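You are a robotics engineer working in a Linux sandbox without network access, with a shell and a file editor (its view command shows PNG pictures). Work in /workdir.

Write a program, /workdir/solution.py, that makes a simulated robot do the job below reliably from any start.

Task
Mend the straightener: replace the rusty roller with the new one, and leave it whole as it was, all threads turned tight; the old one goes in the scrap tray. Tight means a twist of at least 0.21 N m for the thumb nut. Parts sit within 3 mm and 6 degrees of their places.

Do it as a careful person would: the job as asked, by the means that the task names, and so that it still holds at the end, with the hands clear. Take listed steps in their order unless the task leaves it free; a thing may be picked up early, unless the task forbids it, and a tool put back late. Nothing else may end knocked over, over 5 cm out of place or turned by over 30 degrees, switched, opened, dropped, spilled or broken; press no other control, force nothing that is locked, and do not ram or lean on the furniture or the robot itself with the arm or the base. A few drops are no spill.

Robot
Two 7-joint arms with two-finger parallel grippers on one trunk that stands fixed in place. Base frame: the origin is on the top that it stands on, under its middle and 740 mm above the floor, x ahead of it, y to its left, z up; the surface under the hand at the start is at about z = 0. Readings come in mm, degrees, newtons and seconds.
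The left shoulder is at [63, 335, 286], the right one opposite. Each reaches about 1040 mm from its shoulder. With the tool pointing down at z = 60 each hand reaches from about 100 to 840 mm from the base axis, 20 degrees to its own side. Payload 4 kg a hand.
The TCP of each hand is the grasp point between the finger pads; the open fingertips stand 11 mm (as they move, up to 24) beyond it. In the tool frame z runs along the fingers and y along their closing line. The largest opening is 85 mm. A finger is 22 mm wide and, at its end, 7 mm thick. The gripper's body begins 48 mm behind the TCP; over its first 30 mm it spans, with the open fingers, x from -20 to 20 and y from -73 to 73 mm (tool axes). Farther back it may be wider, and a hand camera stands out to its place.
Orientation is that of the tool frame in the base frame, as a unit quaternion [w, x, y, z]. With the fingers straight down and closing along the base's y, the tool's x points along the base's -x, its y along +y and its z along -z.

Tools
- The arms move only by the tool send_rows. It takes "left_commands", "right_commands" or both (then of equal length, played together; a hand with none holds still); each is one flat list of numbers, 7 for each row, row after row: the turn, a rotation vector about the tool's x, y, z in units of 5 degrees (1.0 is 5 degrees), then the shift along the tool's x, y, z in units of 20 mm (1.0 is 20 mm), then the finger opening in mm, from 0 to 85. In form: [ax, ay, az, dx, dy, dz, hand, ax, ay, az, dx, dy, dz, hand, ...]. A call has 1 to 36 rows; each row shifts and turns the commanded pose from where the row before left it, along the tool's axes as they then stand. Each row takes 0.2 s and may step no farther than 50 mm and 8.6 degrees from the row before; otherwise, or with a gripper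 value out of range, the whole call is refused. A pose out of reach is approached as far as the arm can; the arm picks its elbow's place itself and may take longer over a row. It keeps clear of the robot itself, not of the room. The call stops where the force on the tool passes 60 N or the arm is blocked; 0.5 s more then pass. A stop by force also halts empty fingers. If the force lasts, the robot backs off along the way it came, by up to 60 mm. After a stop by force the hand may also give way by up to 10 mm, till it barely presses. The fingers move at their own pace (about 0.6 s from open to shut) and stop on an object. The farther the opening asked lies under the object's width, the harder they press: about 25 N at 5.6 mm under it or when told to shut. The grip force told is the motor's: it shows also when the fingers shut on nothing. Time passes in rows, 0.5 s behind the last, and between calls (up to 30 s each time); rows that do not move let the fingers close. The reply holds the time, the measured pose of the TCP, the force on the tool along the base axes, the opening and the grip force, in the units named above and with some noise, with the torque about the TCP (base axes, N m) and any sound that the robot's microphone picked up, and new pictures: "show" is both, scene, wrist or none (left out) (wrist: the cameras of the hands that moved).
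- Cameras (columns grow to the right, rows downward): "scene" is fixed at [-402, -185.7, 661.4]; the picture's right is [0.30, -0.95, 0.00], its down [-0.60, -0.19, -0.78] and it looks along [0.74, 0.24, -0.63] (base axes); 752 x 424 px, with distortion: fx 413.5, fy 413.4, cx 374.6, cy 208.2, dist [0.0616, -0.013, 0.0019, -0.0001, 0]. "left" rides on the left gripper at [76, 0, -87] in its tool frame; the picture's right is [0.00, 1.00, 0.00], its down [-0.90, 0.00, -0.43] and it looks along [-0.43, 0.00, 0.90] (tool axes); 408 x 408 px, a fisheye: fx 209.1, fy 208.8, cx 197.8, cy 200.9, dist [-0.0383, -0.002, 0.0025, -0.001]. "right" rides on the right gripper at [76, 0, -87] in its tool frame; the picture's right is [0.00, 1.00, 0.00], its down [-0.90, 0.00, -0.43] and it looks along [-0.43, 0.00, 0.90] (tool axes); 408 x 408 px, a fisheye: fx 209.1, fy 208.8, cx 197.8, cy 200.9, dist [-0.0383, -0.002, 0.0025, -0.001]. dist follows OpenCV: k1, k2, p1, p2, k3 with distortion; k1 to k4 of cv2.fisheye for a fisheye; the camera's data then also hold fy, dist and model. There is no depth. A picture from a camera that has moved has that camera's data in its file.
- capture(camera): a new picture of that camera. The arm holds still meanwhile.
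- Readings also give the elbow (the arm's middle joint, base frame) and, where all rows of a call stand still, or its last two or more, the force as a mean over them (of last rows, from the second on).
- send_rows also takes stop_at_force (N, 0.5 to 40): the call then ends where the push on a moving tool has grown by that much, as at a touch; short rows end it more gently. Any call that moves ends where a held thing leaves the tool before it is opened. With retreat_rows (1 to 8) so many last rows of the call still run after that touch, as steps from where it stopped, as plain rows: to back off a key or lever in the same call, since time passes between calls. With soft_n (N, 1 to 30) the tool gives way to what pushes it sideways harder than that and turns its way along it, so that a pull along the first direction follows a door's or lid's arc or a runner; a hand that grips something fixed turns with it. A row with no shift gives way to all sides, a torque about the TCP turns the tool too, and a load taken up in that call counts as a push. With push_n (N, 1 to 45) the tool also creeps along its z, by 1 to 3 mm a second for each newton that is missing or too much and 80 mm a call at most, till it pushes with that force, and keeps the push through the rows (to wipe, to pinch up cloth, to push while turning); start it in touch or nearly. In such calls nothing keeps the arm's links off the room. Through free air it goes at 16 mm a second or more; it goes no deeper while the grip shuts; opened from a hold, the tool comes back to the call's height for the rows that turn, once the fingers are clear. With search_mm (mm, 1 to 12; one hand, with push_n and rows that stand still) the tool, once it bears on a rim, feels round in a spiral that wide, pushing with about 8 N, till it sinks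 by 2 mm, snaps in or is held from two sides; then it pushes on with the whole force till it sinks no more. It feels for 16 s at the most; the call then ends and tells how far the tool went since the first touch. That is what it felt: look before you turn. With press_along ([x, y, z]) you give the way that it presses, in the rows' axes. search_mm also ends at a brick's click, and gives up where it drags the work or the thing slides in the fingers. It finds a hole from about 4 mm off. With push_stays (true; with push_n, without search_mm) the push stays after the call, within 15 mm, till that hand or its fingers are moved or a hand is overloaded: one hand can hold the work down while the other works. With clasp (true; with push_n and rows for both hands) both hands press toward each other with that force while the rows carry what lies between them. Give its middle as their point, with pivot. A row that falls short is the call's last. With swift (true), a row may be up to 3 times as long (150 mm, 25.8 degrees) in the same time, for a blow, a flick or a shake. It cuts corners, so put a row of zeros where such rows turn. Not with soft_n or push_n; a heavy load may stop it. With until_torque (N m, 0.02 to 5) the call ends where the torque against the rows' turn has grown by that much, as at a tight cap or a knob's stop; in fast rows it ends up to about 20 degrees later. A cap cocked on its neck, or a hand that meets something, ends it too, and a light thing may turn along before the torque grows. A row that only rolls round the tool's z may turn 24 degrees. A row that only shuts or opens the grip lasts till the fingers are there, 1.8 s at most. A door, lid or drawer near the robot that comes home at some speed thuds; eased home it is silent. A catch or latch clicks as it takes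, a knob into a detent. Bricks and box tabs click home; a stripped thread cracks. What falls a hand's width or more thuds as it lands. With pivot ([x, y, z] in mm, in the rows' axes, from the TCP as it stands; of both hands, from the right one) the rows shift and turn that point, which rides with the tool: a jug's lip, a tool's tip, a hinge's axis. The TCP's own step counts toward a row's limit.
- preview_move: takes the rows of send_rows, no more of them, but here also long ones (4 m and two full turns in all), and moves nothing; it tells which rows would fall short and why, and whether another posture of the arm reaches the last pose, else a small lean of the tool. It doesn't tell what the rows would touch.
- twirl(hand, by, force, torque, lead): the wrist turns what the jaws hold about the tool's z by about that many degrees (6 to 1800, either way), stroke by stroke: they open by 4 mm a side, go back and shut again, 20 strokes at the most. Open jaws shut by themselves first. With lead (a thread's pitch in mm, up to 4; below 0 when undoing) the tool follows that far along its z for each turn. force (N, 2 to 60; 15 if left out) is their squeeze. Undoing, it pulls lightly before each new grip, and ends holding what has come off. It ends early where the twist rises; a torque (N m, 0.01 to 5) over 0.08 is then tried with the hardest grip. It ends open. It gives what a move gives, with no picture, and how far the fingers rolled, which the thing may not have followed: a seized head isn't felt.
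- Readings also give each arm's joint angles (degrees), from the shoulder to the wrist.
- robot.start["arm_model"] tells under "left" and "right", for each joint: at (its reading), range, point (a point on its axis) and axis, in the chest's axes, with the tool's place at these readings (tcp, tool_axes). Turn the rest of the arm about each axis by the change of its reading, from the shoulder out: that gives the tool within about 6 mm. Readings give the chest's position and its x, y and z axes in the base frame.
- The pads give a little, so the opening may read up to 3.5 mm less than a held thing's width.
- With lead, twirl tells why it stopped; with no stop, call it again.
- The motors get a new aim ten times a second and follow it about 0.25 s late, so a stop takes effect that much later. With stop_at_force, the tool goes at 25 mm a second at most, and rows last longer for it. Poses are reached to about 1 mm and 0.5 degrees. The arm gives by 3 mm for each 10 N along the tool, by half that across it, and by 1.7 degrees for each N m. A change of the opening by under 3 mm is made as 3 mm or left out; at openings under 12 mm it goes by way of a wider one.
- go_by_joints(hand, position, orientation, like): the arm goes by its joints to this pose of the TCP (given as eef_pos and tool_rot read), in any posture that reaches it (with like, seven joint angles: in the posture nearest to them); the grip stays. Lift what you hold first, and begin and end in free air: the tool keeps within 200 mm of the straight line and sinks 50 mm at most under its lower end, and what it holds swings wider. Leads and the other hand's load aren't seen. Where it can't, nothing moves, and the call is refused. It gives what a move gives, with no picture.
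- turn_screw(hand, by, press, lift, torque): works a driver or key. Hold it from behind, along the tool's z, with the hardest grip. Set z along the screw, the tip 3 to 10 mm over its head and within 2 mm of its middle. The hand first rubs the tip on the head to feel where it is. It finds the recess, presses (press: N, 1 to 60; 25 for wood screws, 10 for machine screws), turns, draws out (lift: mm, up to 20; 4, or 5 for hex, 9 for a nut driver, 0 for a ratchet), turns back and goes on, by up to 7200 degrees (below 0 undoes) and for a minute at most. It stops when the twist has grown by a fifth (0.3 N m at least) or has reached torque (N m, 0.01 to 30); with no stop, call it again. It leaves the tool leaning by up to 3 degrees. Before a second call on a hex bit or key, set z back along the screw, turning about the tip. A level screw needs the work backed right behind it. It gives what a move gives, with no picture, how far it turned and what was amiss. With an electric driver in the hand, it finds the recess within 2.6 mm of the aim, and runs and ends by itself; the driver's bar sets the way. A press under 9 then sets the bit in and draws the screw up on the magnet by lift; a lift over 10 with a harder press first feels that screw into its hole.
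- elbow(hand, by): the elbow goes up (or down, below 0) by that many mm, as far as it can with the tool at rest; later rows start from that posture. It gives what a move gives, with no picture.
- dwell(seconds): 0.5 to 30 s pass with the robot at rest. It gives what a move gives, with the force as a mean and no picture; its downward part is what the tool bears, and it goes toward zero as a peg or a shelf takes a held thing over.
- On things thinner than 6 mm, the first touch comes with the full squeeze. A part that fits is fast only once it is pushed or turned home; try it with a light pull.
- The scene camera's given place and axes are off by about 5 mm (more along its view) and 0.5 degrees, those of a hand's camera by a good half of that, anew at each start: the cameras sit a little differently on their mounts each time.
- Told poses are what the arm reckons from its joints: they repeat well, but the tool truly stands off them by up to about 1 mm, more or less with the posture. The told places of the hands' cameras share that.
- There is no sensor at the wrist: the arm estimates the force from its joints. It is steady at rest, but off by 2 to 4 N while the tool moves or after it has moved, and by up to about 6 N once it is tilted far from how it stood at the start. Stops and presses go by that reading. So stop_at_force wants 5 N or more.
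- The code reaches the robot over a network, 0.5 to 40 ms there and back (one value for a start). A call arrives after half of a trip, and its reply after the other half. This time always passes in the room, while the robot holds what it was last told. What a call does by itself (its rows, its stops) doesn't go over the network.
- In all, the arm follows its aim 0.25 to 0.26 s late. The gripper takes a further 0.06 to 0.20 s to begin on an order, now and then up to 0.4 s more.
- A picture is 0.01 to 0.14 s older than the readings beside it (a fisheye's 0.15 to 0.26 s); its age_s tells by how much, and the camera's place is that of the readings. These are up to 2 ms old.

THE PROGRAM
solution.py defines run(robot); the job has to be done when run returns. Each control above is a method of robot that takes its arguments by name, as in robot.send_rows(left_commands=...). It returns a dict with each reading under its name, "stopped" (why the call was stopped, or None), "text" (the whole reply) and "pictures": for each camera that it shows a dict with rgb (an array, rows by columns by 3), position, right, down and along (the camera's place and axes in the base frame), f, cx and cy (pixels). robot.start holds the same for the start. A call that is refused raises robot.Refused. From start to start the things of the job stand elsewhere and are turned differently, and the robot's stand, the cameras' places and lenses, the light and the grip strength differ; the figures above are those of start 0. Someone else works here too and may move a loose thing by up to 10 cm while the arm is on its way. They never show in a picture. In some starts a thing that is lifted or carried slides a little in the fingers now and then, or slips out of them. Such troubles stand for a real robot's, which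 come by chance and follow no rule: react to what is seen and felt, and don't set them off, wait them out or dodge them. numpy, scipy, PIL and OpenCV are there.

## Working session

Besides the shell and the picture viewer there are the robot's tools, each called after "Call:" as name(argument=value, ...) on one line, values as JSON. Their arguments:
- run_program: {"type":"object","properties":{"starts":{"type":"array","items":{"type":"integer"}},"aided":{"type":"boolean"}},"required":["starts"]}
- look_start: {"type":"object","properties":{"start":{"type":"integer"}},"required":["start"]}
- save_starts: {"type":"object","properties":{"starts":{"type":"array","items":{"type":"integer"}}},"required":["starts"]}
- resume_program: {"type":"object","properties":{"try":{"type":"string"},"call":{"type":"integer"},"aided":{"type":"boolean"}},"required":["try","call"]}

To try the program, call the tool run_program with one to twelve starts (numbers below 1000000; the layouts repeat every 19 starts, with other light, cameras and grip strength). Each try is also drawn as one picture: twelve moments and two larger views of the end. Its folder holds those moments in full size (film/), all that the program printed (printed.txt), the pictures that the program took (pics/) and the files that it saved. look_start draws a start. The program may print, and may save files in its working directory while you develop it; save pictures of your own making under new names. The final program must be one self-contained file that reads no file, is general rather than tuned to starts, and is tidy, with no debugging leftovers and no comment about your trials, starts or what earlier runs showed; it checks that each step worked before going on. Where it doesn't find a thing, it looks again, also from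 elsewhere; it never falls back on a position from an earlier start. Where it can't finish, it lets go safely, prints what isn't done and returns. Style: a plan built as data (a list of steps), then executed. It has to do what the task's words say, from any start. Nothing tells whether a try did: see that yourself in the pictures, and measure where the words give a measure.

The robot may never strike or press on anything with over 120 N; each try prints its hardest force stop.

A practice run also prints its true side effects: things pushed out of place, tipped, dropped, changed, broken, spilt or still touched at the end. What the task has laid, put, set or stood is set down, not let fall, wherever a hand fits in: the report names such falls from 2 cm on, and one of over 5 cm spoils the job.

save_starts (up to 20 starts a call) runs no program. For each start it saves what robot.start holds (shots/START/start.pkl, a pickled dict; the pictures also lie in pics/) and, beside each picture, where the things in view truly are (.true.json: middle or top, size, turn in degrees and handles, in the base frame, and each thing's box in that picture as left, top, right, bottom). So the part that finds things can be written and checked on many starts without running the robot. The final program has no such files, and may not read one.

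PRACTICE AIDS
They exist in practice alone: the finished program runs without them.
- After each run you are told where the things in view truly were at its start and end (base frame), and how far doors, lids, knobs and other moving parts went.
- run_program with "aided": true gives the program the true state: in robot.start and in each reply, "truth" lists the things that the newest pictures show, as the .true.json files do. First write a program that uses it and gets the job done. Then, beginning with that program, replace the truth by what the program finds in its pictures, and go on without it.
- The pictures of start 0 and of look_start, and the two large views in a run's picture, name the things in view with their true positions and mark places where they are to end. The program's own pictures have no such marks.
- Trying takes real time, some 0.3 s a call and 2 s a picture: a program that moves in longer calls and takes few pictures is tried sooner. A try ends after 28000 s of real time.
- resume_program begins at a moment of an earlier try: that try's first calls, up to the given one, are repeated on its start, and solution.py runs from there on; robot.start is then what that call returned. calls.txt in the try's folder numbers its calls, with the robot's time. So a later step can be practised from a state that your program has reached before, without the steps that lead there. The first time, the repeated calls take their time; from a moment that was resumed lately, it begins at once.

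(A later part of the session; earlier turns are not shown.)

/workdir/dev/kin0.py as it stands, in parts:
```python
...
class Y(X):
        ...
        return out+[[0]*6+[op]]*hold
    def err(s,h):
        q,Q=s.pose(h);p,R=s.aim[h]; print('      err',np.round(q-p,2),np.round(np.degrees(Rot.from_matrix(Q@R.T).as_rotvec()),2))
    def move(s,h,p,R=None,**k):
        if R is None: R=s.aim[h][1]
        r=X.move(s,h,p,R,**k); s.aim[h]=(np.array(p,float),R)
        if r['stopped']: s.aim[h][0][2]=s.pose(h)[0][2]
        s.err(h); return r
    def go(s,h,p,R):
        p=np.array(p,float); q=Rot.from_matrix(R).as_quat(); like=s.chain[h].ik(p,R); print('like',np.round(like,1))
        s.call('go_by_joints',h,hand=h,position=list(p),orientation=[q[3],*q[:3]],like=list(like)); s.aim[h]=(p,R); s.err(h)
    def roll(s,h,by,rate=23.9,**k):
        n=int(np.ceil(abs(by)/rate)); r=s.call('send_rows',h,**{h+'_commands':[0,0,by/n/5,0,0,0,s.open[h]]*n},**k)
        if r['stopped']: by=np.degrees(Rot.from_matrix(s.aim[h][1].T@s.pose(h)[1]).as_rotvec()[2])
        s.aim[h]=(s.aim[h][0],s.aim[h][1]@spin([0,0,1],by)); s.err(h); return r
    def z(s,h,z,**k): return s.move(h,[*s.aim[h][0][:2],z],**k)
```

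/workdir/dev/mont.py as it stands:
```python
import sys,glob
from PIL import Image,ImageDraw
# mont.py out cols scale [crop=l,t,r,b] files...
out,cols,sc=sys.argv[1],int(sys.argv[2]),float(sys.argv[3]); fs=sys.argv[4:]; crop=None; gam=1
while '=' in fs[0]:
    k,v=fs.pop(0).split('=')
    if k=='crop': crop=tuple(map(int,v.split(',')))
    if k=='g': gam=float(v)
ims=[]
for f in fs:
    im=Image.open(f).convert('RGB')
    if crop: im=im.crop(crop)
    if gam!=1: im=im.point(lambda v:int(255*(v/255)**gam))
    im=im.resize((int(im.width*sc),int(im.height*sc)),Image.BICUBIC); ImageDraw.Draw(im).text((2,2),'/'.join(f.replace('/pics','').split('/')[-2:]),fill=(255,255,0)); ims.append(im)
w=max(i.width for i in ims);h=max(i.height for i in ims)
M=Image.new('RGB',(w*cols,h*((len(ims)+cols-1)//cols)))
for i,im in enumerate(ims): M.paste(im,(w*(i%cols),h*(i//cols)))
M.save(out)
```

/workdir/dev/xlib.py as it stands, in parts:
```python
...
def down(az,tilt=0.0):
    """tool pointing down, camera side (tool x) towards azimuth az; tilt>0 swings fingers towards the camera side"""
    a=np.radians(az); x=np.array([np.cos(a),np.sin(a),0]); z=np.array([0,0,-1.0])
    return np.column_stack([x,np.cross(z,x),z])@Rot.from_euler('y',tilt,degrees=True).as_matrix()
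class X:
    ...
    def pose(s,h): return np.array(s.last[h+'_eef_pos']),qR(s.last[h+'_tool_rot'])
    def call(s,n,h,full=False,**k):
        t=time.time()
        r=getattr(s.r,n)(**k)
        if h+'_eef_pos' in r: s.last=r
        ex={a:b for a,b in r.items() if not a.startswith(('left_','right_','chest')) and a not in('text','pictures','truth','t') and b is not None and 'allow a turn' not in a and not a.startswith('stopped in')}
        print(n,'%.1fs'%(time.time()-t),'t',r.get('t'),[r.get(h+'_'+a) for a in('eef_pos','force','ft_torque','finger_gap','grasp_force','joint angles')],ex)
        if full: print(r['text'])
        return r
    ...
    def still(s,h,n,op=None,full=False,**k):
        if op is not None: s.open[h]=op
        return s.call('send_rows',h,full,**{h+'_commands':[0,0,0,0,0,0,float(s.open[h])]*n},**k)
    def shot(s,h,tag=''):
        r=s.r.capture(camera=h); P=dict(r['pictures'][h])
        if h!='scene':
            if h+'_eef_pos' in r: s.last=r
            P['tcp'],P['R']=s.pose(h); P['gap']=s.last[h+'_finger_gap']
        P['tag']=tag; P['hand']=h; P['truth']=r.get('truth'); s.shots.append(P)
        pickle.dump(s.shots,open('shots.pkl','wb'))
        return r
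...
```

```bash
cd /workdir; R=$(ls -d runs/*|tail -1); echo $R; cut -c1-200 $R/printed.txt | sed 's/send_rows //; s/, / /g' | (head -38; echo ...; tail -82)
```

```text
runs/006_start2
True
1.1s t 285.4 [[296.9 -230.7 102.0] [-0.7 -0.8 -1.0] [0.12 -0.13 -0.11] 46.0 0.1 [-31.5 43.7 -80.7 135.7 57.9 53.1 66.2]] {}
0.5s t 286.1 [[297.1 -231.6 131.9] [0.9 -1.4 -0.7] [0.14 0.23 -0.11] 46.0 0.1 [-35.6 41.3 -86.8 132.8 51.1 57.5 71.1]] {}
      err [ 0.3 -1.   1.9] [-0.45  0.1  -0.47]
like [ 22.4  11.    0.  134.8   0.   34.2  -2.4]
go_by_joints 2.1s t 290.6 [[297.8 -230.5 129.8] [-1.7 0.2 -1.9] [-0.15 -0.19 0.01] 46.0 0.0 [19.3 11.1 -3.2 134.6 0.7 34.3 -3.2]] {}
      err [0.4  0.34 0.2 ] [ 0.23  0.04 -0.19]
0.5s t 291.7 [[297.3 -230.8 102.9] [-0.3 -1.4 -0.5] [0.1 -0.07 0.07] 46.0 0.1 [19.7 15.6 -3.0 136.9 1.3 27.5 -3.8]] {}
      err [-0.1   0.04  0.3 ] [ 0.23  0.04 -0.08]
0.3s t 292.5 [[297.1 -230.9 102.4] [-0.3 -1.1 -0.5] [0.05 -0.1 0.04] 46.0 0.0 [19.7 15.7 -3.0 137.0 1.3 27.3 -3.8]] {}
      err [-0.3  -0.06 -0.2 ] [ 0.23  0.04 -0.08]
0.3s t 293.2 [[297.2 -230.9 102.5] [-0.2 -1.1 -0.5] [0.03 -0.1 0.03] 46.0 0.2 [19.7 15.6 -3.0 137.0 1.3 27.4 -3.8]] {}
      err [-0.2  -0.06 -0.1 ] [ 0.23  0.04 -0.08]
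0.3s t 293.9 [[297.2 -230.9 102.5] [-0.2 -1.1 -0.5] [0.04 -0.1 0.06] 46.0 0.1 [19.7 15.6 -3.0 137.0 1.3 27.4 -3.8]] {}
      err [-0.2  -0.06 -0.1 ] [ 0.23  0.04 -0.08]
0.7s t 295.5 [[297.7 -231.1 102.7] [-0.8 -1.2 -0.8] [0.1 -0.06 0.02] 46.0 0.0 [74.1 26.8 69.4 138.7 -42.2 39.2 -47.2]] {}
      err [ 0.3  -0.26  0.1 ] [ 0.09 -0.07 -0.3 ]
1.0s t 297.2 [[297.4 -231.2 102.6] [-1.4 -0.4 -0.8] [0.08 -0.14 0.03] 32.4 52.9 [74.0 26.8 69.2 138.7 -42.1 39.2 -47.2]] {}
0.5s t 297.9 [[297.3 -231.2 102.6] [1.2 -0.1 -15.4] [0.12 -0.21 -0.02] 32.0 52.4 [74.1 26.7 69.3 138.7 -42.1 39.1 -47.4]] {}
      err [-0.1  -0.36 -4.  ] [ 0.09 -0.07 -0.3 ]
2.1s t 300.6 [[297.0 -230.6 103.2] [-1.2 0.9 -13.6] [0.12 0.31 -0.05] 32.0 52.4 [-26.3 31.4 -66.1 135.6 47.0 40.7 40.0]] {}
      err [-0.4   0.24 -3.4 ] [ 0.1  -0.06  0.32]
0.7s t 301.3 [[297.0 -230.6 103.2] [-2.4 -0.3 0.0] [0.14 0.4 -0.06] 32.0 52.5 [-26.3 31.4 -66.0 135.6 47.0 40.7 40.0]] {}
      err [-0.4   0.24 -0.1 ] [-0.06 -0.1   0.32]
0.8s t 302.6 [[297.3 -230.6 103.3] [2.5 -0.4 0.9] [-0.1 0.4 -0.01] 44.8 0.1 [-26.3 31.3 -66.0 135.6 47.0 40.6 40.1]] {}
1.3s t 305.5 [[297.5 -230.4 103.0] [0.9 0.2 0.1] [-0.14 0.12 -0.01] 44.4 0.0 [54.8 17.5 40.0 138.3 -23.1 29.9 -71.2]] {}
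      err [ 0.1   0.44 -0.3 ] [ 0.2 -0.3 -0.3]
0.6s t 306.7 [[297.1 -230.5 103.0] [0.3 0.6 0.0] [-0.21 0.03 -0.04] 32.8 52.1 [54.6 17.5 39.7 138.3 -22.9 29.9 -71.0]] {}
0.6s t 307.4 [[297.1 -230.5 103.0] [2.8 1.2 -13.6] [-0.17 -0.01 -0.03] 32.8 52.0 [54.7 17.5 39.8 138.3 -22.9 29.9 -71.0]] {}
      err [-0.3   0.34 -4.  ] [ 0.18 -0.14  0.21]
2.1s t 310.2 [[297.4 -231.3 103.5] [-4.9 2.6 -13.7] [-0.07 -0.06 -0.04] 32.8 52.1 [-30.9 42.0 -79.3 135.4 56.5 52.1 27.5]] {}
      err [ 0.   -0.46 -3.5 ] [-0.1   0.06  0.32]
0.5s t 310.9 [[297.4 -231.2 103.5] [-6.1 0.5 -0.7] [0.08 0.04 -0.05] 32.8 52.3 [-30.9 42.0 -79.2 135.4 56.5 52.1 27.5]] {}
      err [ 0.   -0.36 -0.2 ] [-0.1   0.06  0.32]
0.9s t 312.5 [[298.0 -231.1 103.9] [1.5 -2.4 -0.5] [0.31 0.22 -0.15] 44.8 0.2 [-30.9 41.8 -79.2 135.3 56.5 52.0 27.5]] {}
1.2s t 315.4 [[296.8 -230.4 104.1] [0.8 -1.8 -0.7] [0.26 0.05 -0.15] 44.8 0.0 [47.6 16.2 30.9 137.9 -17.7 29.2 -77.3]] {}
      err [-0.6   0.44  0.4 ] [ 0.32  0.04 -0.05]
0.9s t 317.0 [[297.2 -230.7 104.2] [2.5 -2.2 -1.1] [0.19 0.32 -0.14] 32.8 53.4 [47.6 16.3 30.9 137.8 -17.4 29.4 -77.5]] {}
...

      err [0.38 0.33 0.  ] [0.   0.   0.04]
0.6s t 372.2 [[407.1 -173.1 28.0] [1.3 1.0 2.3] [-0.09 0.18 0.07] 50.4 0.1 [23.8 36.6 -0.4 118.9 0.7 24.5 -4.8]] {}
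0.5s t 373.2 [[407.2 -173.1 60.3] [0.6 -0.9 1.0] [-0.01 -0.02 -0.16] 50.4 0.1 [23.7 32.1 -0.6 117.9 0.6 29.9 -4.7]] {}
      err [0.48 0.33 0.3 ] [0.   0.   0.04]
0.6s t 374.3 [[406.6 -173.7 130.3] [0.1 -1.0 -2.3] [0.05 0.01 -0.12] 50.4 0.1 [23.4 23.5 -0.9 114.0 0.6 42.4 -4.7]] {}
      err [-0.12 -0.27  0.3 ] [ 0.02 -0.11  0.04]
like [ 22.4  12.6   0.  135.7   0.   31.7  -2.4]
go_by_joints 0.9s t 376.0 [[297.5 -230.8 119.5] [1.5 -1.4 0.0] [0.15 0.19 -0.04] 50.4 0.1 [21.1 12.7 -1.5 135.7 0.6 31.6 -3.1]] {}
      err [ 0.1   0.04 -0.1 ] [ 0.02 -0.11  0.04]
0.9s t 377.9 [[297.8 -230.9 87.1] [-0.5 -1.4 1.5] [0.15 0.01 0.0] 36.4 0.0 [21.4 18.4 -1.2 138.2 1.0 23.3 -3.4]] {}
      err [ 0.4  -0.06  0.  ] [ 0.02 -0.11  0.04]
1.5s t 379.1 [[297.7 -230.9 87.1] [-0.7 -1.3 1.5] [0.13 0.0 -0.01] 23.2 52.3 [21.4 18.4 -1.2 138.3 1.0 23.3 -3.4]] {}
1.6s t 380.8 [[297.2 -231.0 118.3] [-0.9 -1.6 -1.4] [0.13 -0.05 -0.07] 23.2 52.0 [21.0 12.8 -1.6 135.8 0.7 31.3 -3.1]] {}
      err [-0.2  -0.16  0.3 ] [ 0.02 -0.11  0.04]
1.4s t 382.6 [[403.3 -103.4 117.3] [-0.1 -2.7 -0.6] [0.23 0.06 -0.11] 23.2 51.1 [31.8 28.1 -2.1 109.0 1.5 43.0 -14.7]] {}
      err [-0.    0.12 -0.3 ] [-0.13  0.09  0.04]
0.9s t 383.7 [[403.2 -103.6 29.1] [0.2 -0.2 0.0] [-0.06 -0.05 0.01] 23.2 51.7 [32.1 38.5 -1.5 113.2 2.1 28.3 -15.2]] {}
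      err [-0.1  -0.08 -0.9 ] [ 0.02 -0.11  0.04]
1.7s t 385.8 [[403.2 -103.4 19.1] [0.4 -1.7 1.9] [0.18 -0.08 0.05] 23.2 51.6 [32.3 39.8 -1.4 113.4 2.1 26.8 -15.2]] {'stopped': "stopped in row 8 (right hand): the force on 
      err [-0.1   0.12  0.  ] [ 0.02 -0.11  0.04]
0.6s t 386.6 [[403.2 -103.4 19.1] [0.4 -1.5 1.5] [0.16 -0.12 0.05] 23.2 52.1 [32.3 39.8 -1.4 113.4 2.1 26.8 -15.2]] {}
      err [-0.1   0.12 -0.5 ] [ 0.02 -0.11  0.04]
0.5s t 387.5 [[403.2 -103.4 19.0] [0.6 -1.7 1.3] [0.18 -0.08 0.05] 40.0 0.0 [32.3 39.8 -1.4 113.4 2.1 26.8 -15.2]] {}
0.4s t 388.4 [[403.3 -104.0 50.7] [-0.9 -1.3 0.1] [0.25 -0.08 -0.05] 40.0 0.0 [32.0 35.7 -1.7 112.6 2.0 31.6 -15.0]] {}
      err [-0.   -0.48  0.7 ] [ 0.02 -0.11  0.04]
0.5s t 389.6 [[403.3 -103.8 130.6] [0.7 -1.2 -2.3] [0.12 0.21 -0.07] 40.0 0.0 [31.5 26.6 -2.3 108.4 1.5 44.9 -14.7]] {}
      err [-0.   -0.28  0.6 ] [ 0.02 -0.11  0.04]
like [ 54.8  26.1   0.  112.2   0.   41.7 -34.8]
go_by_joints 0.8s t 391.3 [[285.8 -6.8 119.6] [2.3 -1.3 -0.8] [0.09 0.32 -0.06] 40.0 0.1 [54.1 26.1 -1.2 112.2 0.9 41.6 -35.8]] {}
      err [-0.66  0.31  0.  ] [ 0.02 -0.11  0.04]
0.9s t 393.2 [[286.9 -7.1 86.6] [1.5 -2.2 0.6] [0.25 0.26 0.0] 36.0 0.2 [54.0 29.9 -1.1 114.1 1.1 35.9 -35.8]] {}
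      err [ 0.44  0.01 -0.5 ] [ 0.02 -0.11  0.04]
2.1s t 394.4 [[286.8 -7.0 86.6] [1.4 -2.0 0.6] [0.23 0.24 0.0] 23.2 51.9 [54.0 29.9 -1.1 114.1 1.1 35.9 -35.8]] {}
2.0s t 396.1 [[286.8 -6.9 118.1] [-0.1 -0.7 -1.3] [-0.05 0.07 -0.01] 23.2 52.2 [53.9 26.3 -1.3 112.3 1.0 41.4 -35.7]] {}
      err [0.34 0.21 0.1 ] [ 0.02 -0.11  0.04]
1.2s t 397.5 [[399.9 -34.1 116.8] [-1.0 -0.1 -0.3] [-0.08 -0.14 0.05] 23.2 52.2 [40.2 32.0 -1.0 101.5 0.8 46.5 -21.5]] {}
      err [ 0.02 -0.5  -0.8 ] [0.   0.   0.04]
1.0s t 398.6 [[400.4 -33.6 30.0] [-0.7 -1.5 -1.1] [0.14 -0.16 -0.11] 23.2 51.9 [40.4 41.3 -0.7 105.3 1.0 33.3 -21.8]] {}
      err [ 0.52 -0.    0.  ] [ 0.02 -0.11  0.04]
1.7s t 400.8 [[400.2 -33.7 19.0] [-0.3 -1.6 -0.2] [0.17 0.0 0.01] 23.2 52.5 [40.5 42.6 -0.7 105.5 1.1 31.8 -21.8]] {'stopped': "stopped in row 8 (right hand): the force on t
      err [ 0.32 -0.1   0.  ] [ 0.02 -0.11  0.04]
0.6s t 401.5 [[400.2 -33.6 19.0] [-0.1 -1.5 -0.6] [0.19 0.0 0.02] 23.2 52.1 [40.5 42.6 -0.7 105.5 1.1 31.8 -21.8]] {}
      err [ 0.32 -0.   -0.5 ] [ 0.02 -0.11  0.04]
0.7s t 402.6 [[400.2 -33.6 19.0] [-0.1 -1.2 -1.0] [0.17 -0.01 0.02] 40.0 0.1 [40.5 42.6 -0.7 105.5 1.1 31.8 -21.8]] {}
0.5s t 403.6 [[399.8 -33.7 50.2] [2.3 -0.9 -1.5] [0.13 0.25 -0.13] 40.0 0.3 [40.4 38.9 -0.8 104.8 1.0 36.1 -21.8]] {}
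      err [-0.08 -0.1   0.2 ] [ 0.04 -0.23  0.04]
0.6s t 404.7 [[399.9 -33.3 129.8] [0.1 -0.4 -1.5] [0.02 0.03 -0.07] 40.0 0.1 [40.2 30.8 -1.2 100.7 0.9 48.4 -21.7]] {}
      err [ 0.02  0.3  -0.2 ] [ 0.02 -0.11  0.04]
like [ 39.7  18.6   0.  122.8   0.   38.6  53.1]
go_by_joints 2.1s t 409.1 [[314.4 -118.2 129.8] [1.1 1.5 -0.5] [-0.2 0.2 0.0] 40.0 0.1 [37.1 18.7 -3.2 122.6 1.8 38.7 51.1]] {}
      err [ 0.5 -0.3  0.2] [-0.08 -0.08 -0.21]
0.8s t 410.9 [[313.9 -118.3 90.5] [0.2 0.0 1.0] [-0.05 -0.01 -0.09] 40.0 0.1 [38.7 24.0 -1.4 125.4 1.3 30.7 51.5]] {}
      err [ 0.  -0.4 -0.1] [-0.08 -0.08 -0.21]
0.8s t 412.2 [[313.7 -118.4 90.6] [0.1 -1.5 9.0] [-0.14 0.18 -0.14] 14.0 89.8 [38.5 23.9 -1.5 125.4 1.3 30.8 51.7]] {}
1.4s t 414.2 [[313.8 -118.1 104.5] [-0.7 -0.9 -5.7] [0.17 -0.08 -0.01] 14.0 89.6 [38.3 22.0 -1.7 124.5 1.3 33.6 51.7]] {}
      err [-0.1 -0.2 -0.1] [-0.16 -0.   -0.05]
1.3s t 416.1 [[313.9 -118.2 118.9] [-1.4 -0.5 -5.7] [-0.02 -0.24 -0.07] 14.0 89.9 [38.1 20.1 -2.0 123.4 1.2 36.6 51.8]] {}
      err [ 0.  -0.3 -0.7] [-0.08  0.08 -0.05]
1.1s t 417.7 [[313.8 -117.8 134.0] [-0.3 -0.3 -6.2] [-0.02 -0.03 -0.08] 14.0 89.1 [38.0 18.2 -2.2 122.2 1.1 39.7 51.8]] {}
      err [-0.1  0.1 -0.6] [-0.08  0.08 -0.05]
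```

```bash
cd /workdir; R=runs/006_start2; grep -n 't 36[0-9]\.' -A1 $R/printed.txt | cut -c1-150| sed 's/send_rows //; s/, / /g'| head -16;  python3 dev/mont.py dev/v.png 5 0.8 g=0.7 $R/pics/*right.png; tail -1 $R/calls.txt
```

```text
81:2.3s t 360.8 [[296.6 -230.4 111.3] [0.1 -1.6 -0.7] [0.14 -0.02 -0.11] 31.6 52.5 [-32.3 45.5 -85.1 134.8 57.4 57.7 24.2]]
82-      err [-0.8   0.44 -0.3 ] [-0.1   0.06  0.  ]
83:1.1s t 362.7 [[297.4 -231.0 134.6] [1.5 -0.8 -0.5] [0.11 0.25 -0.05] 31.6 52.3 [-35.6 43.8 -89.8 132.6 52.6 60.8 28.2]] 
84-      err [ 0.   -0.16 -0.4 ] [-0.25  0.03  0.  ]
--
86:go_by_joints 4.6s t 367.6 [[407.6 -173.7 129.8] [0.2 -0.4 -2.7] [0.03 0.08 -0.1] 31.6 52.6 [23.6 23.7 -0.5 113.8 0.3 42.5 -4.4]] {
87-      err [ 0.88 -0.27  0.2 ] [ 0.    0.   -0.08]
88:0.9s t 368.9 [[406.6 -173.3 39.4] [0.8 -0.3 1.4] [0.0 0.06 -0.1] 31.6 52.7 [23.8 35.0 -0.4 118.7 0.6 26.3 -4.8]] {}
89-      err [-0.12  0.13 -0.6 ] [0.   0.   0.04]
182 417.7 s capture
```

View /workdir/dev/v.png

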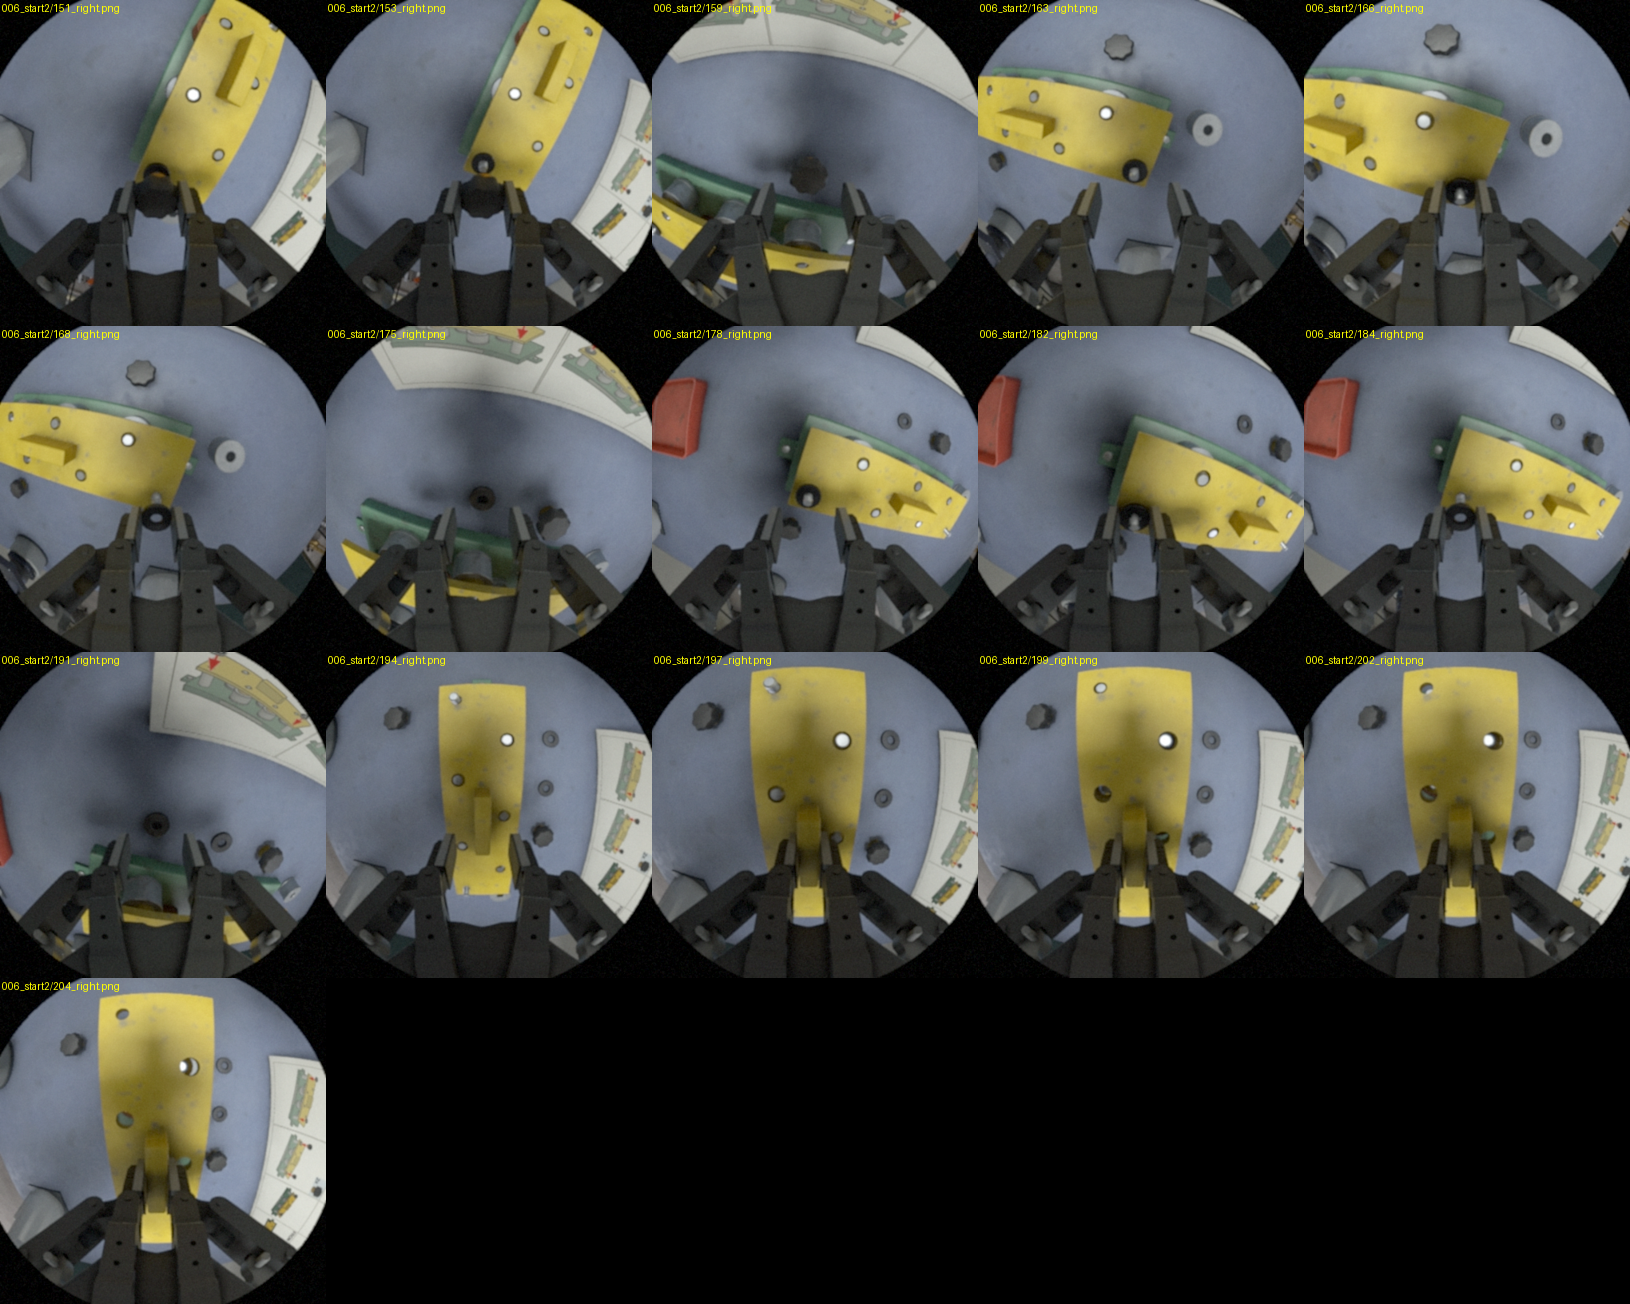

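```bash
cd /workdir; python3 - <<'E'
s=open('dev/xlib.py').read()
a=s.index("        print(n,'%.1fs'"); b=s.index("\n",a)
s=s[:a]+"        if not getattr(s,'quiet',0): print(n[:4],r.get('t'),*[r.get(h+'_'+a) for a in('eef_pos','force','ft_torque','finger_gap','grasp_force')],str(ex)[:170] if ex else '')"+s[b:]
open('dev/xlib.py','w').write(s)
s=open('dev/kin0.py').read()
s=s.replace("    def err(s,h):\n","    def err(s,h):\n        return\n").replace("; print('like',np.round(like,1))","")
open('dev/kin0.py','w').write(s)
E
cat > dev/e5.py <<'E'
def run(robot):
    x=Y(robot); h='right'; x.open[h]=0
    c=np.array([313.9,-117.9,-5.4]); yaw=-87.2
    a=np.radians(yaw); F=np.array([[np.cos(a),-np.sin(a),0],[np.sin(a),np.cos(a),0],[0,0,1]])
    W=lambda *p:c+F@np.array(p,float)
    x.aim[h]=(W(0,0,140),down(yaw+180)); x.quiet=1
    def probe(tag,px,py,z1,z2,offs):
        for ox,oy in offs:
            x.move(h,W(px+ox,py+oy,z1),hold=1); r=x.move(h,W(px+ox,py+oy,z2),step=2,stop_at_force=7)
            print(tag,(ox,oy),np.round(F.T@(x.pose(h)[0]-W(px,py,0)),1),r['right_force'],r['right_finger_gap'],bool(r['stopped']))
            if (ox,oy)!=(0,0): x.move(h,W(px+ox,py+oy,z1),step=6)
    x.go(h,[340,95,135],down(0)); x.z(h,40); x.z(h,20,step=2,stop_at_force=8); print(x.pose(h)[0]); x.still(h,1,op=50); x.z(h,90); x.shot(h,'plate'); x.z(h,130)
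    x.go(h,W(0,-30,135),down(0)); x.still(h,1,op=85); x.shot(h,'open')
    x.move(h,W(-37,-22,105),op=38); x.shot(h,'collar')
    x.move(h,W(-37,-22,75),step=8,hold=1); x.still(h,1,op=20); x.shot(h,'collar grip'); print(x.last['right_finger_gap'],x.last['right_force'])
    x.move(h,W(-37,-22,105),step=6); x.shot(h,'collar held')
    x.move(h,W(-30,-95,105)); x.z(h,30); x.z(h,15,step=2,stop_at_force=6); x.still(h,1,op=50); x.z(h,55); x.shot(h,'collar'); x.z(h,110)
    x.move(h,W(-37,-22,105)); x.shot(h,'rusty')
    x.move(h,W(-37,-22,52),step=8,hold=1); x.still(h,1,op=30); print(x.last['right_finger_gap'],x.last['right_force'])
    x.move(h,W(-37,-22,115),step=6); x.shot(h,'rusty held'); print(x.last['right_finger_gap'],x.last['right_force'])
    x.z(h,130); x.go(h,[311,226,120],down(0)); x.shot(h,'tray'); x.z(h,42); x.z(h,15,step=2,stop_at_force=6); print(x.pose(h)[0]); x.still(h,1,op=55); x.z(h,130); x.shot(h,'tray')
    x.go(h,[355,-301,130],down(0)); x.z(h,70); x.shot(h,'new'); x.z(h,26.6,step=8); x.still(h,1,op=30); x.z(h,130)
    x.go(h,W(-37,-42,125),down(0)); x.shot(h,'new held')
    probe('roller',-37,-22,106,45,[(3,0),(2,0),(-2,0),(0,2),(0,-2),(0,0)])
    x.still(h,1,op=50); x.z(h,110); x.shot(h,'new set')
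    x.move(h,W(-30,-95,110),op=38); x.z(h,35); x.z(h,19.8,step=5); x.still(h,1,op=20); x.z(h,105)
    probe('collar',-37,-22,100,70,[(3,0),(2,0),(-2,0),(0,2),(0,-2),(0,0)])
    x.still(h,1,op=50); x.z(h,130); x.shot(h,'collar set')
    x.go(h,[340,95,135],down(0)); x.z(h,30.6,step=15); x.still(h,1,op=0); x.z(h,135,step=15); x.go(h,W(0,0,135),down(yaw+180)); x.shot(h,'plate held')
    probe('plate',0,0,127,90,[(3,0),(2,0),(-2,0),(0,2),(0,-2),(0,0)])
    x.still(h,1,op=50); x.z(h,130); x.shot(h,'plate set')
    x.go(h,W(-10,90,130),down(20)); x.z(h,35,op=36); x.z(h,19.3,step=5); x.still(h,1,op=18); x.z(h,123); x.move(h,W(112,-22,125))
    probe('washer',112,-22,114,85,[(3,0),(2,0),(-2,0),(0,2),(0,-2),(0,0)])
    x.still(h,1,op=46); x.z(h,130); x.shot(h,'washer set')
    x.move(h,W(60,90,135)); x.z(h,45); x.z(h,27,step=5); x.still(h,1,op=26); x.z(h,130); x.move(h,W(112,-22,130)); x.shot(h,'nut held')
    probe('nut',112,-22,122,100,[(4,0),(3,0),(2,0),(-2,0),(0,2),(0,-2),(0,0)])
E
cat dev/xlib.py dev/kin0.py dev/e5.py > solution.py
```

```text
(no output)
```

Call:
resume_program(try="006_start2", call=180, aided=true)

```text
start 2: the program crashed; ended at 418 s after 1 calls; force stops 0; side effects: st bridge is still touched; picture: runs/007_start2/film.png
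truly, at the start (base frame, mm): roller middle [332.0, -43.0, 30.0], turned -87.0 degrees; roller middle [336.0, -117.0, 30.0], turned -87.0 degrees; roller middle [339.0, -191.0, 30.0], turned -87.0 degrees; roller middle [355.0, -301.0, 10.0], turned 136.0 degrees; roller middle [293.0, -156.0, 30.0], turned -87.0 degrees; bridge plate middle [314.0, -118.0, 71.0], turned -87.0 degrees; black washer middle [286.0, -7.0, 65.0], turned -87.0 degrees; black washer middle [297.0, -231.0, 65.0], turned -87.0 degrees; thumb nut middle [286.0, -7.0, 81.0], turned -87.0 degrees; thumb nut middle [297.0, -231.0, 83.0], turned 127.0 degrees; rusty roller middle [290.0, -82.0, 30.0], turned -87.0 degrees; scrap top [311.0, 226.0, -1.0], turned -85.0 degrees; leaflet middle [615.0, -184.0, 127.0], turned -77.0 degrees; scrap tray middle [311.0, 226.0, 12.0], turned -85.0 degrees
truly, at the end (base frame, mm): roller middle [332.0, -43.0, 30.0], turned -87.0 degrees; bronze collar middle [332.0, -43.0, 49.0], turned -87.0 degrees; roller middle [336.0, -117.0, 30.0], turned -87.0 degrees; roller middle [339.0, -191.0, 30.0], turned -87.0 degrees; roller middle [355.0, -301.0, 10.0], turned 136.0 degrees; bronze collar middle [290.0, -82.0, 49.0], turned -87.0 degrees; roller middle [293.0, -156.0, 30.0], turned -87.0 degrees; bronze collar middle [293.0, -156.0, 49.0], turned -87.0 degrees; bridge plate middle [314.0, -118.0, 114.0], turned -87.0 degrees; black washer middle [400.0, -33.0, -3.0], turned -87.0 degrees; black washer middle [403.0, -103.0, -3.0], turned -114.0 degrees; thumb nut middle [199.0, -10.0, 8.0], turned -25.0 degrees; thumb nut middle [407.0, -173.0, 8.0], turned -145.0 degrees; rusty roller middle [290.0, -82.0, 30.0], turned -87.0 degrees; scrap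 top [311.0, 226.0, -1.0], turned -85.0 degrees; leaflet middle [615.0, -184.0, 127.0], turned -77.0 degrees
Traceback (most recent call last):
  File "solution.py", line 117, in run
    x.go(h,[340,95,135],down(0)); x.z(h,40); x.z(h,20,step=2,stop_at_force=8); print(x.pose(h)[0]); x.still(h,1,op=50); x.z(h,90); x.shot(h,'plate'); x.z(h,130)
    ~~~~^^^^^^^^^^^^^^^^^^^^^^^^
  File "solution.py", line 100, in go
    s.call('go_by_joints',h,hand=h,position=list(p),orientation=[q[3],*q[:3]],like=list(like)); s.aim[h]=(p,R); s.err(h)
    ~~~~~~^^^^^^^^^^^^^^^^^^^^^^^^^^^^^^^^^^^^^^^^^^^^^^^^^^^^^^^^^^^^^^^^^^^^^^^^^^^^^^^^^^^^
  File "solution.py", line 14, in call
    r=getattr(s.r,n)(**k)
Refused: it found no way there; nothing moved
```

```bash
cd /workdir; R=$(ls -d runs/*|tail -1); echo $R; cut -c1-200 $R/printed.txt | head -12;  python3 dev/mont.py dev/v.png 5 1.1 g=0.7 crop=55,40,345,330 $R/pics/*right.png; tail -1 $R/calls.txt
```

```text
runs/007_start2
Traceback (most recent call last):
  File "solution.py", line 117, in run
    x.go(h,[340,95,135],down(0)); x.z(h,40); x.z(h,20,step=2,stop_at_force=8); print(x.pose(h)[0]); x.still(h,1,op=50); x.z(h,90); x.shot(h,'plate'); x.z(h,130)
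    ~~~~^^^^^^^^^^^^^^^^^^^^^^^^
  File "solution.py", line 100, in go
    s.call('go_by_joints',h,hand=h,position=list(p),orientation=[q[3],*q[:3]],like=list(like)); s.aim[h]=(p,R); s.err(h)
    ~~~~~~^^^^^^^^^^^^^^^^^^^^^^^^^^^^^^^^^^^^^^^^^^^^^^^^^^^^^^^^^^^^^^^^^^^^^^^^^^^^^^^^^^^^
  File "solution.py", line 14, in call
180 417.7 s send_rowsTraceback (most recent call last):
  File "/workdir/dev/mont.py", line 11, in <module>
    im=Image.open(f).convert('RGB')
       ~~~~~~~~~~^^^
    fp = builtins.open(filename, "rb")
FileNotFoundError: [Errno 2] No such file or directory: 'runs/007_start2/pics/*right.png'
```

View /workdir/dev/v.png

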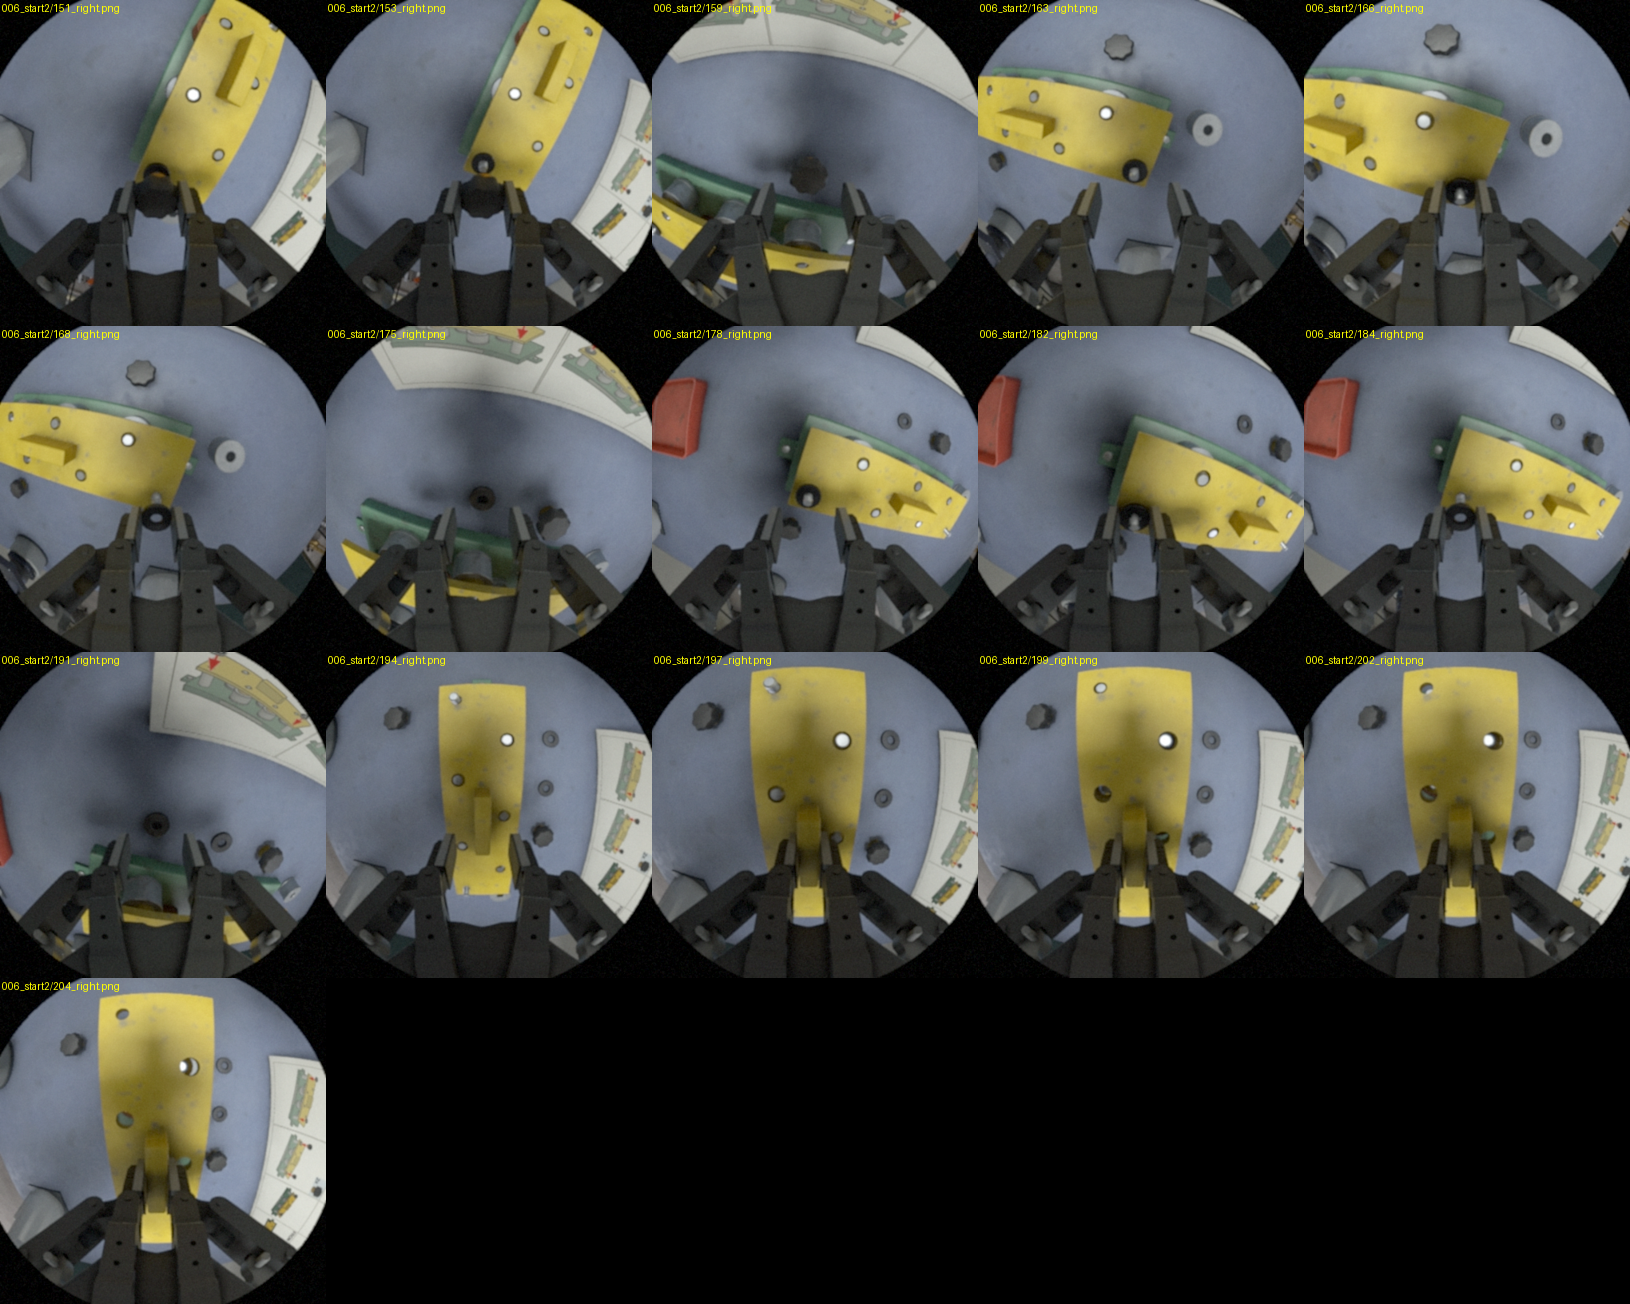

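```bash
cd /workdir; sed -i "s/^    x.go(h,\[340,95,135\],down(0)); x.z(h,40)/    x.go('left',[380,480,450],down(25))\n&/" dev/e5.py; cat dev/xlib.py dev/kin0.py dev/e5.py > solution.py
```

```text
(no output)
```

Call:
resume_program(try="006_start2", call=180, aided=true)

```text
start 2: the program ran to its end; ended at 676 s after 171 calls; force stops 0; side effects: st nut1 is still touched; picture: runs/008_start2/film.png
truly, at the start (base frame, mm): roller middle [332.0, -43.0, 30.0], turned -87.0 degrees; roller middle [336.0, -117.0, 30.0], turned -87.0 degrees; roller middle [339.0, -191.0, 30.0], turned -87.0 degrees; roller middle [355.0, -301.0, 10.0], turned 136.0 degrees; roller middle [293.0, -156.0, 30.0], turned -87.0 degrees; bridge plate middle [314.0, -118.0, 71.0], turned -87.0 degrees; black washer middle [286.0, -7.0, 65.0], turned -87.0 degrees; black washer middle [297.0, -231.0, 65.0], turned -87.0 degrees; thumb nut middle [286.0, -7.0, 81.0], turned -87.0 degrees; thumb nut middle [297.0, -231.0, 83.0], turned 127.0 degrees; rusty roller middle [290.0, -82.0, 30.0], turned -87.0 degrees; scrap top [311.0, 226.0, -1.0], turned -85.0 degrees; leaflet middle [615.0, -184.0, 127.0], turned -77.0 degrees; scrap tray middle [311.0, 226.0, 12.0], turned -85.0 degrees
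truly, at the end (base frame, mm): roller middle [332.0, -43.0, 30.0], turned -87.0 degrees; roller middle [336.0, -117.0, 30.0], turned -87.0 degrees; roller middle [339.0, -191.0, 30.0], turned -87.0 degrees; roller middle [290.0, -82.0, 30.0], turned 136.0 degrees; roller middle [293.0, -156.0, 30.0], turned -87.0 degrees; bridge plate middle [314.0, -117.0, 71.0], turned -87.0 degrees; black washer middle [400.0, -33.0, -3.0], turned -87.0 degrees; black washer middle [297.0, -230.0, 65.0], turned -115.0 degrees; thumb nut middle [199.0, -10.0, 8.0], turned -25.0 degrees; thumb nut middle [296.0, -227.0, 90.0], turned -144.0 degrees; rusty roller middle [310.0, 227.0, 14.0], turned -87.0 degrees; scrap top [311.0, 226.0, -1.0], turned -85.0 degrees; leaflet middle [615.0, -184.0, 127.0], turned -77.0 degrees
[340.1  95.3  31.2]
26.0 [1.4, -0.5, 0.1]
40.0 [-0.4, -2.0, 1.5]
40.0 [1.3, -0.3, -4.4]
[311.1 226.7  30.2]
roller (3, 0) [ 0.1  0.1 64.4] [-1.4, 1.6, -4.1] 38.8 True
roller (2, 0) [ 0.3  0.1 84.6] [1.5, 1.2, -1.9] 38.8 True
roller (-2, 0) [-0.6  0.2 83.3] [0.1, -3.9, -3.6] 38.8 True
roller (0, 2) [ 0.3  1.  97.5] [-0.7, -3.0, -1.8] 38.8 True
roller (0, -2) [-0.2 -0.5 84.7] [3.3, 0.4, -3.9] 38.8 True
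roller (0, 0) [ 0.1  0.3 52.5] [0.0, -2.3, -1.5] 38.8 True
collar (3, 0) [ 0.3  0.3 75.6] [-0.2, 1.9, -0.6] 26.0 True
collar (2, 0) [ 0.2  0.3 75.3] [0.8, 1.0, -0.7] 26.0 True
collar (-2, 0) [-1.2 -0.2 91.3] [2.0, -1.4, -0.3] 26.0 True
collar (0, 2) [ 0.1  0.8 75.6] [-1.7, -1.0, 0.5] 26.0 True
collar (0, -2) [-0.1  0.1 75.5] [0.3, -1.0, 1.3] 26.0 True
collar (0, 0) [-0.1  0.1 75.8] [1.0, -2.5, 0.9] 26.0 True
plate (3, 0) [  2.9  -0.6 117.9] [-1.5, -4.0, -1.5] 14.0 True
plate (2, 0) [  1.1  -0.4 110.6] [0.9, 0.4, -5.5] 14.0 True
plate (-2, 0) [ -3.1  -0.5 118. ] [0.8, 1.4, -4.3] 14.0 True
plate (0, 2) [ -0.2   1.3 115.7] [0.7, -0.3, -3.7] 14.0 True
plate (0, -2) [ -0.4  -2.2 116.5] [1.7, -1.2, -2.0] 14.0 True
plate (0, 0) [-0.1  0.  96.2] [0.8, -2.0, -4.3] 14.0 True
washer (3, 0) [  1.4   0.  105.4] [1.6, -0.4, 0.2] 23.2 True
washer (2, 0) [  0.6  -0.2 104.6] [1.2, -1.3, 0.5] 23.2 True
washer (-2, 0) [ -2.   -0.3 105.7] [1.6, -3.5, 1.0] 23.2 True
washer (0, 2) [ -0.5   1.9 106.2] [0.0, -1.8, 1.2] 23.2 True
washer (0, -2) [-0.4 -1.1 92.8] [2.6, -1.4, 1.3] 23.2 True
washer (0, 0) [-0.6 -0.4 92.7] [0.9, -1.9, 0.5] 23.2 True
nut (4, 0) [  3.7   0.  114.2] [-0.6, -1.1, 0.1] 31.6 True
nut (3, 0) [  0.2   0.4 114.1] [0.7, -7.3, 1.6] 32.4 True
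nut (2, 0) [ -0.5   0.5 115. ] [-0.7, -2.9, -0.3] 32.0 True
nut (-2, 0) [ -5.5  -0.4 116.8] [-0.5, -0.9, 0.3] 32.0 True
nut (0, 2) [ -4.1   1.8 116.8] [-1.0, 0.0, 0.4] 32.0 True
nut (0, -2) [ -3.6  -2.  116.8] [0.7, -0.6, 0.3] 32.0 True
nut (0, 0) [ -3.6  -0.  116.7] [0.0, -0.4, 0.4] 32.0 True
```

```bash
cd /workdir; R=$(ls -d runs/*|tail -1); echo $R; cut -c1-200 $R/printed.txt | head -22;  python3 dev/mont.py dev/v.png 5 1.1 g=0.7 crop=55,40,345,330 $R/pics/*right.png; tail -1 $R/calls.txt
```

```text
runs/008_start2
[340.1  95.3  31.2]
26.0 [1.4, -0.5, 0.1]
40.0 [-0.4, -2.0, 1.5]
40.0 [1.3, -0.3, -4.4]
[311.1 226.7  30.2]
roller (3, 0) [ 0.1  0.1 64.4] [-1.4, 1.6, -4.1] 38.8 True
roller (2, 0) [ 0.3  0.1 84.6] [1.5, 1.2, -1.9] 38.8 True
roller (-2, 0) [-0.6  0.2 83.3] [0.1, -3.9, -3.6] 38.8 True
roller (0, 2) [ 0.3  1.  97.5] [-0.7, -3.0, -1.8] 38.8 True
roller (0, -2) [-0.2 -0.5 84.7] [3.3, 0.4, -3.9] 38.8 True
roller (0, 0) [ 0.1  0.3 52.5] [0.0, -2.3, -1.5] 38.8 True
collar (3, 0) [ 0.3  0.3 75.6] [-0.2, 1.9, -0.6] 26.0 True
collar (2, 0) [ 0.2  0.3 75.3] [0.8, 1.0, -0.7] 26.0 True
collar (-2, 0) [-1.2 -0.2 91.3] [2.0, -1.4, -0.3] 26.0 True
collar (0, 2) [ 0.1  0.8 75.6] [-1.7, -1.0, 0.5] 26.0 True
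collar (0, -2) [-0.1  0.1 75.5] [0.3, -1.0, 1.3] 26.0 True
collar (0, 0) [-0.1  0.1 75.8] [1.0, -2.5, 0.9] 26.0 True
plate (3, 0) [  2.9  -0.6 117.9] [-1.5, -4.0, -1.5] 14.0 True
plate (2, 0) [  1.1  -0.4 110.6] [0.9, 0.4, -5.5] 14.0 True
plate (-2, 0) [ -3.1  -0.5 118. ] [0.8, 1.4, -4.3] 14.0 True
plate (0, 2) [ -0.2   1.3 115.7] [0.7, -0.3, -3.7] 14.0 True
plate (0, -2) [ -0.4  -2.2 116.5] [1.7, -1.2, -2.0] 14.0 True
351 675.5 s send_rows
```

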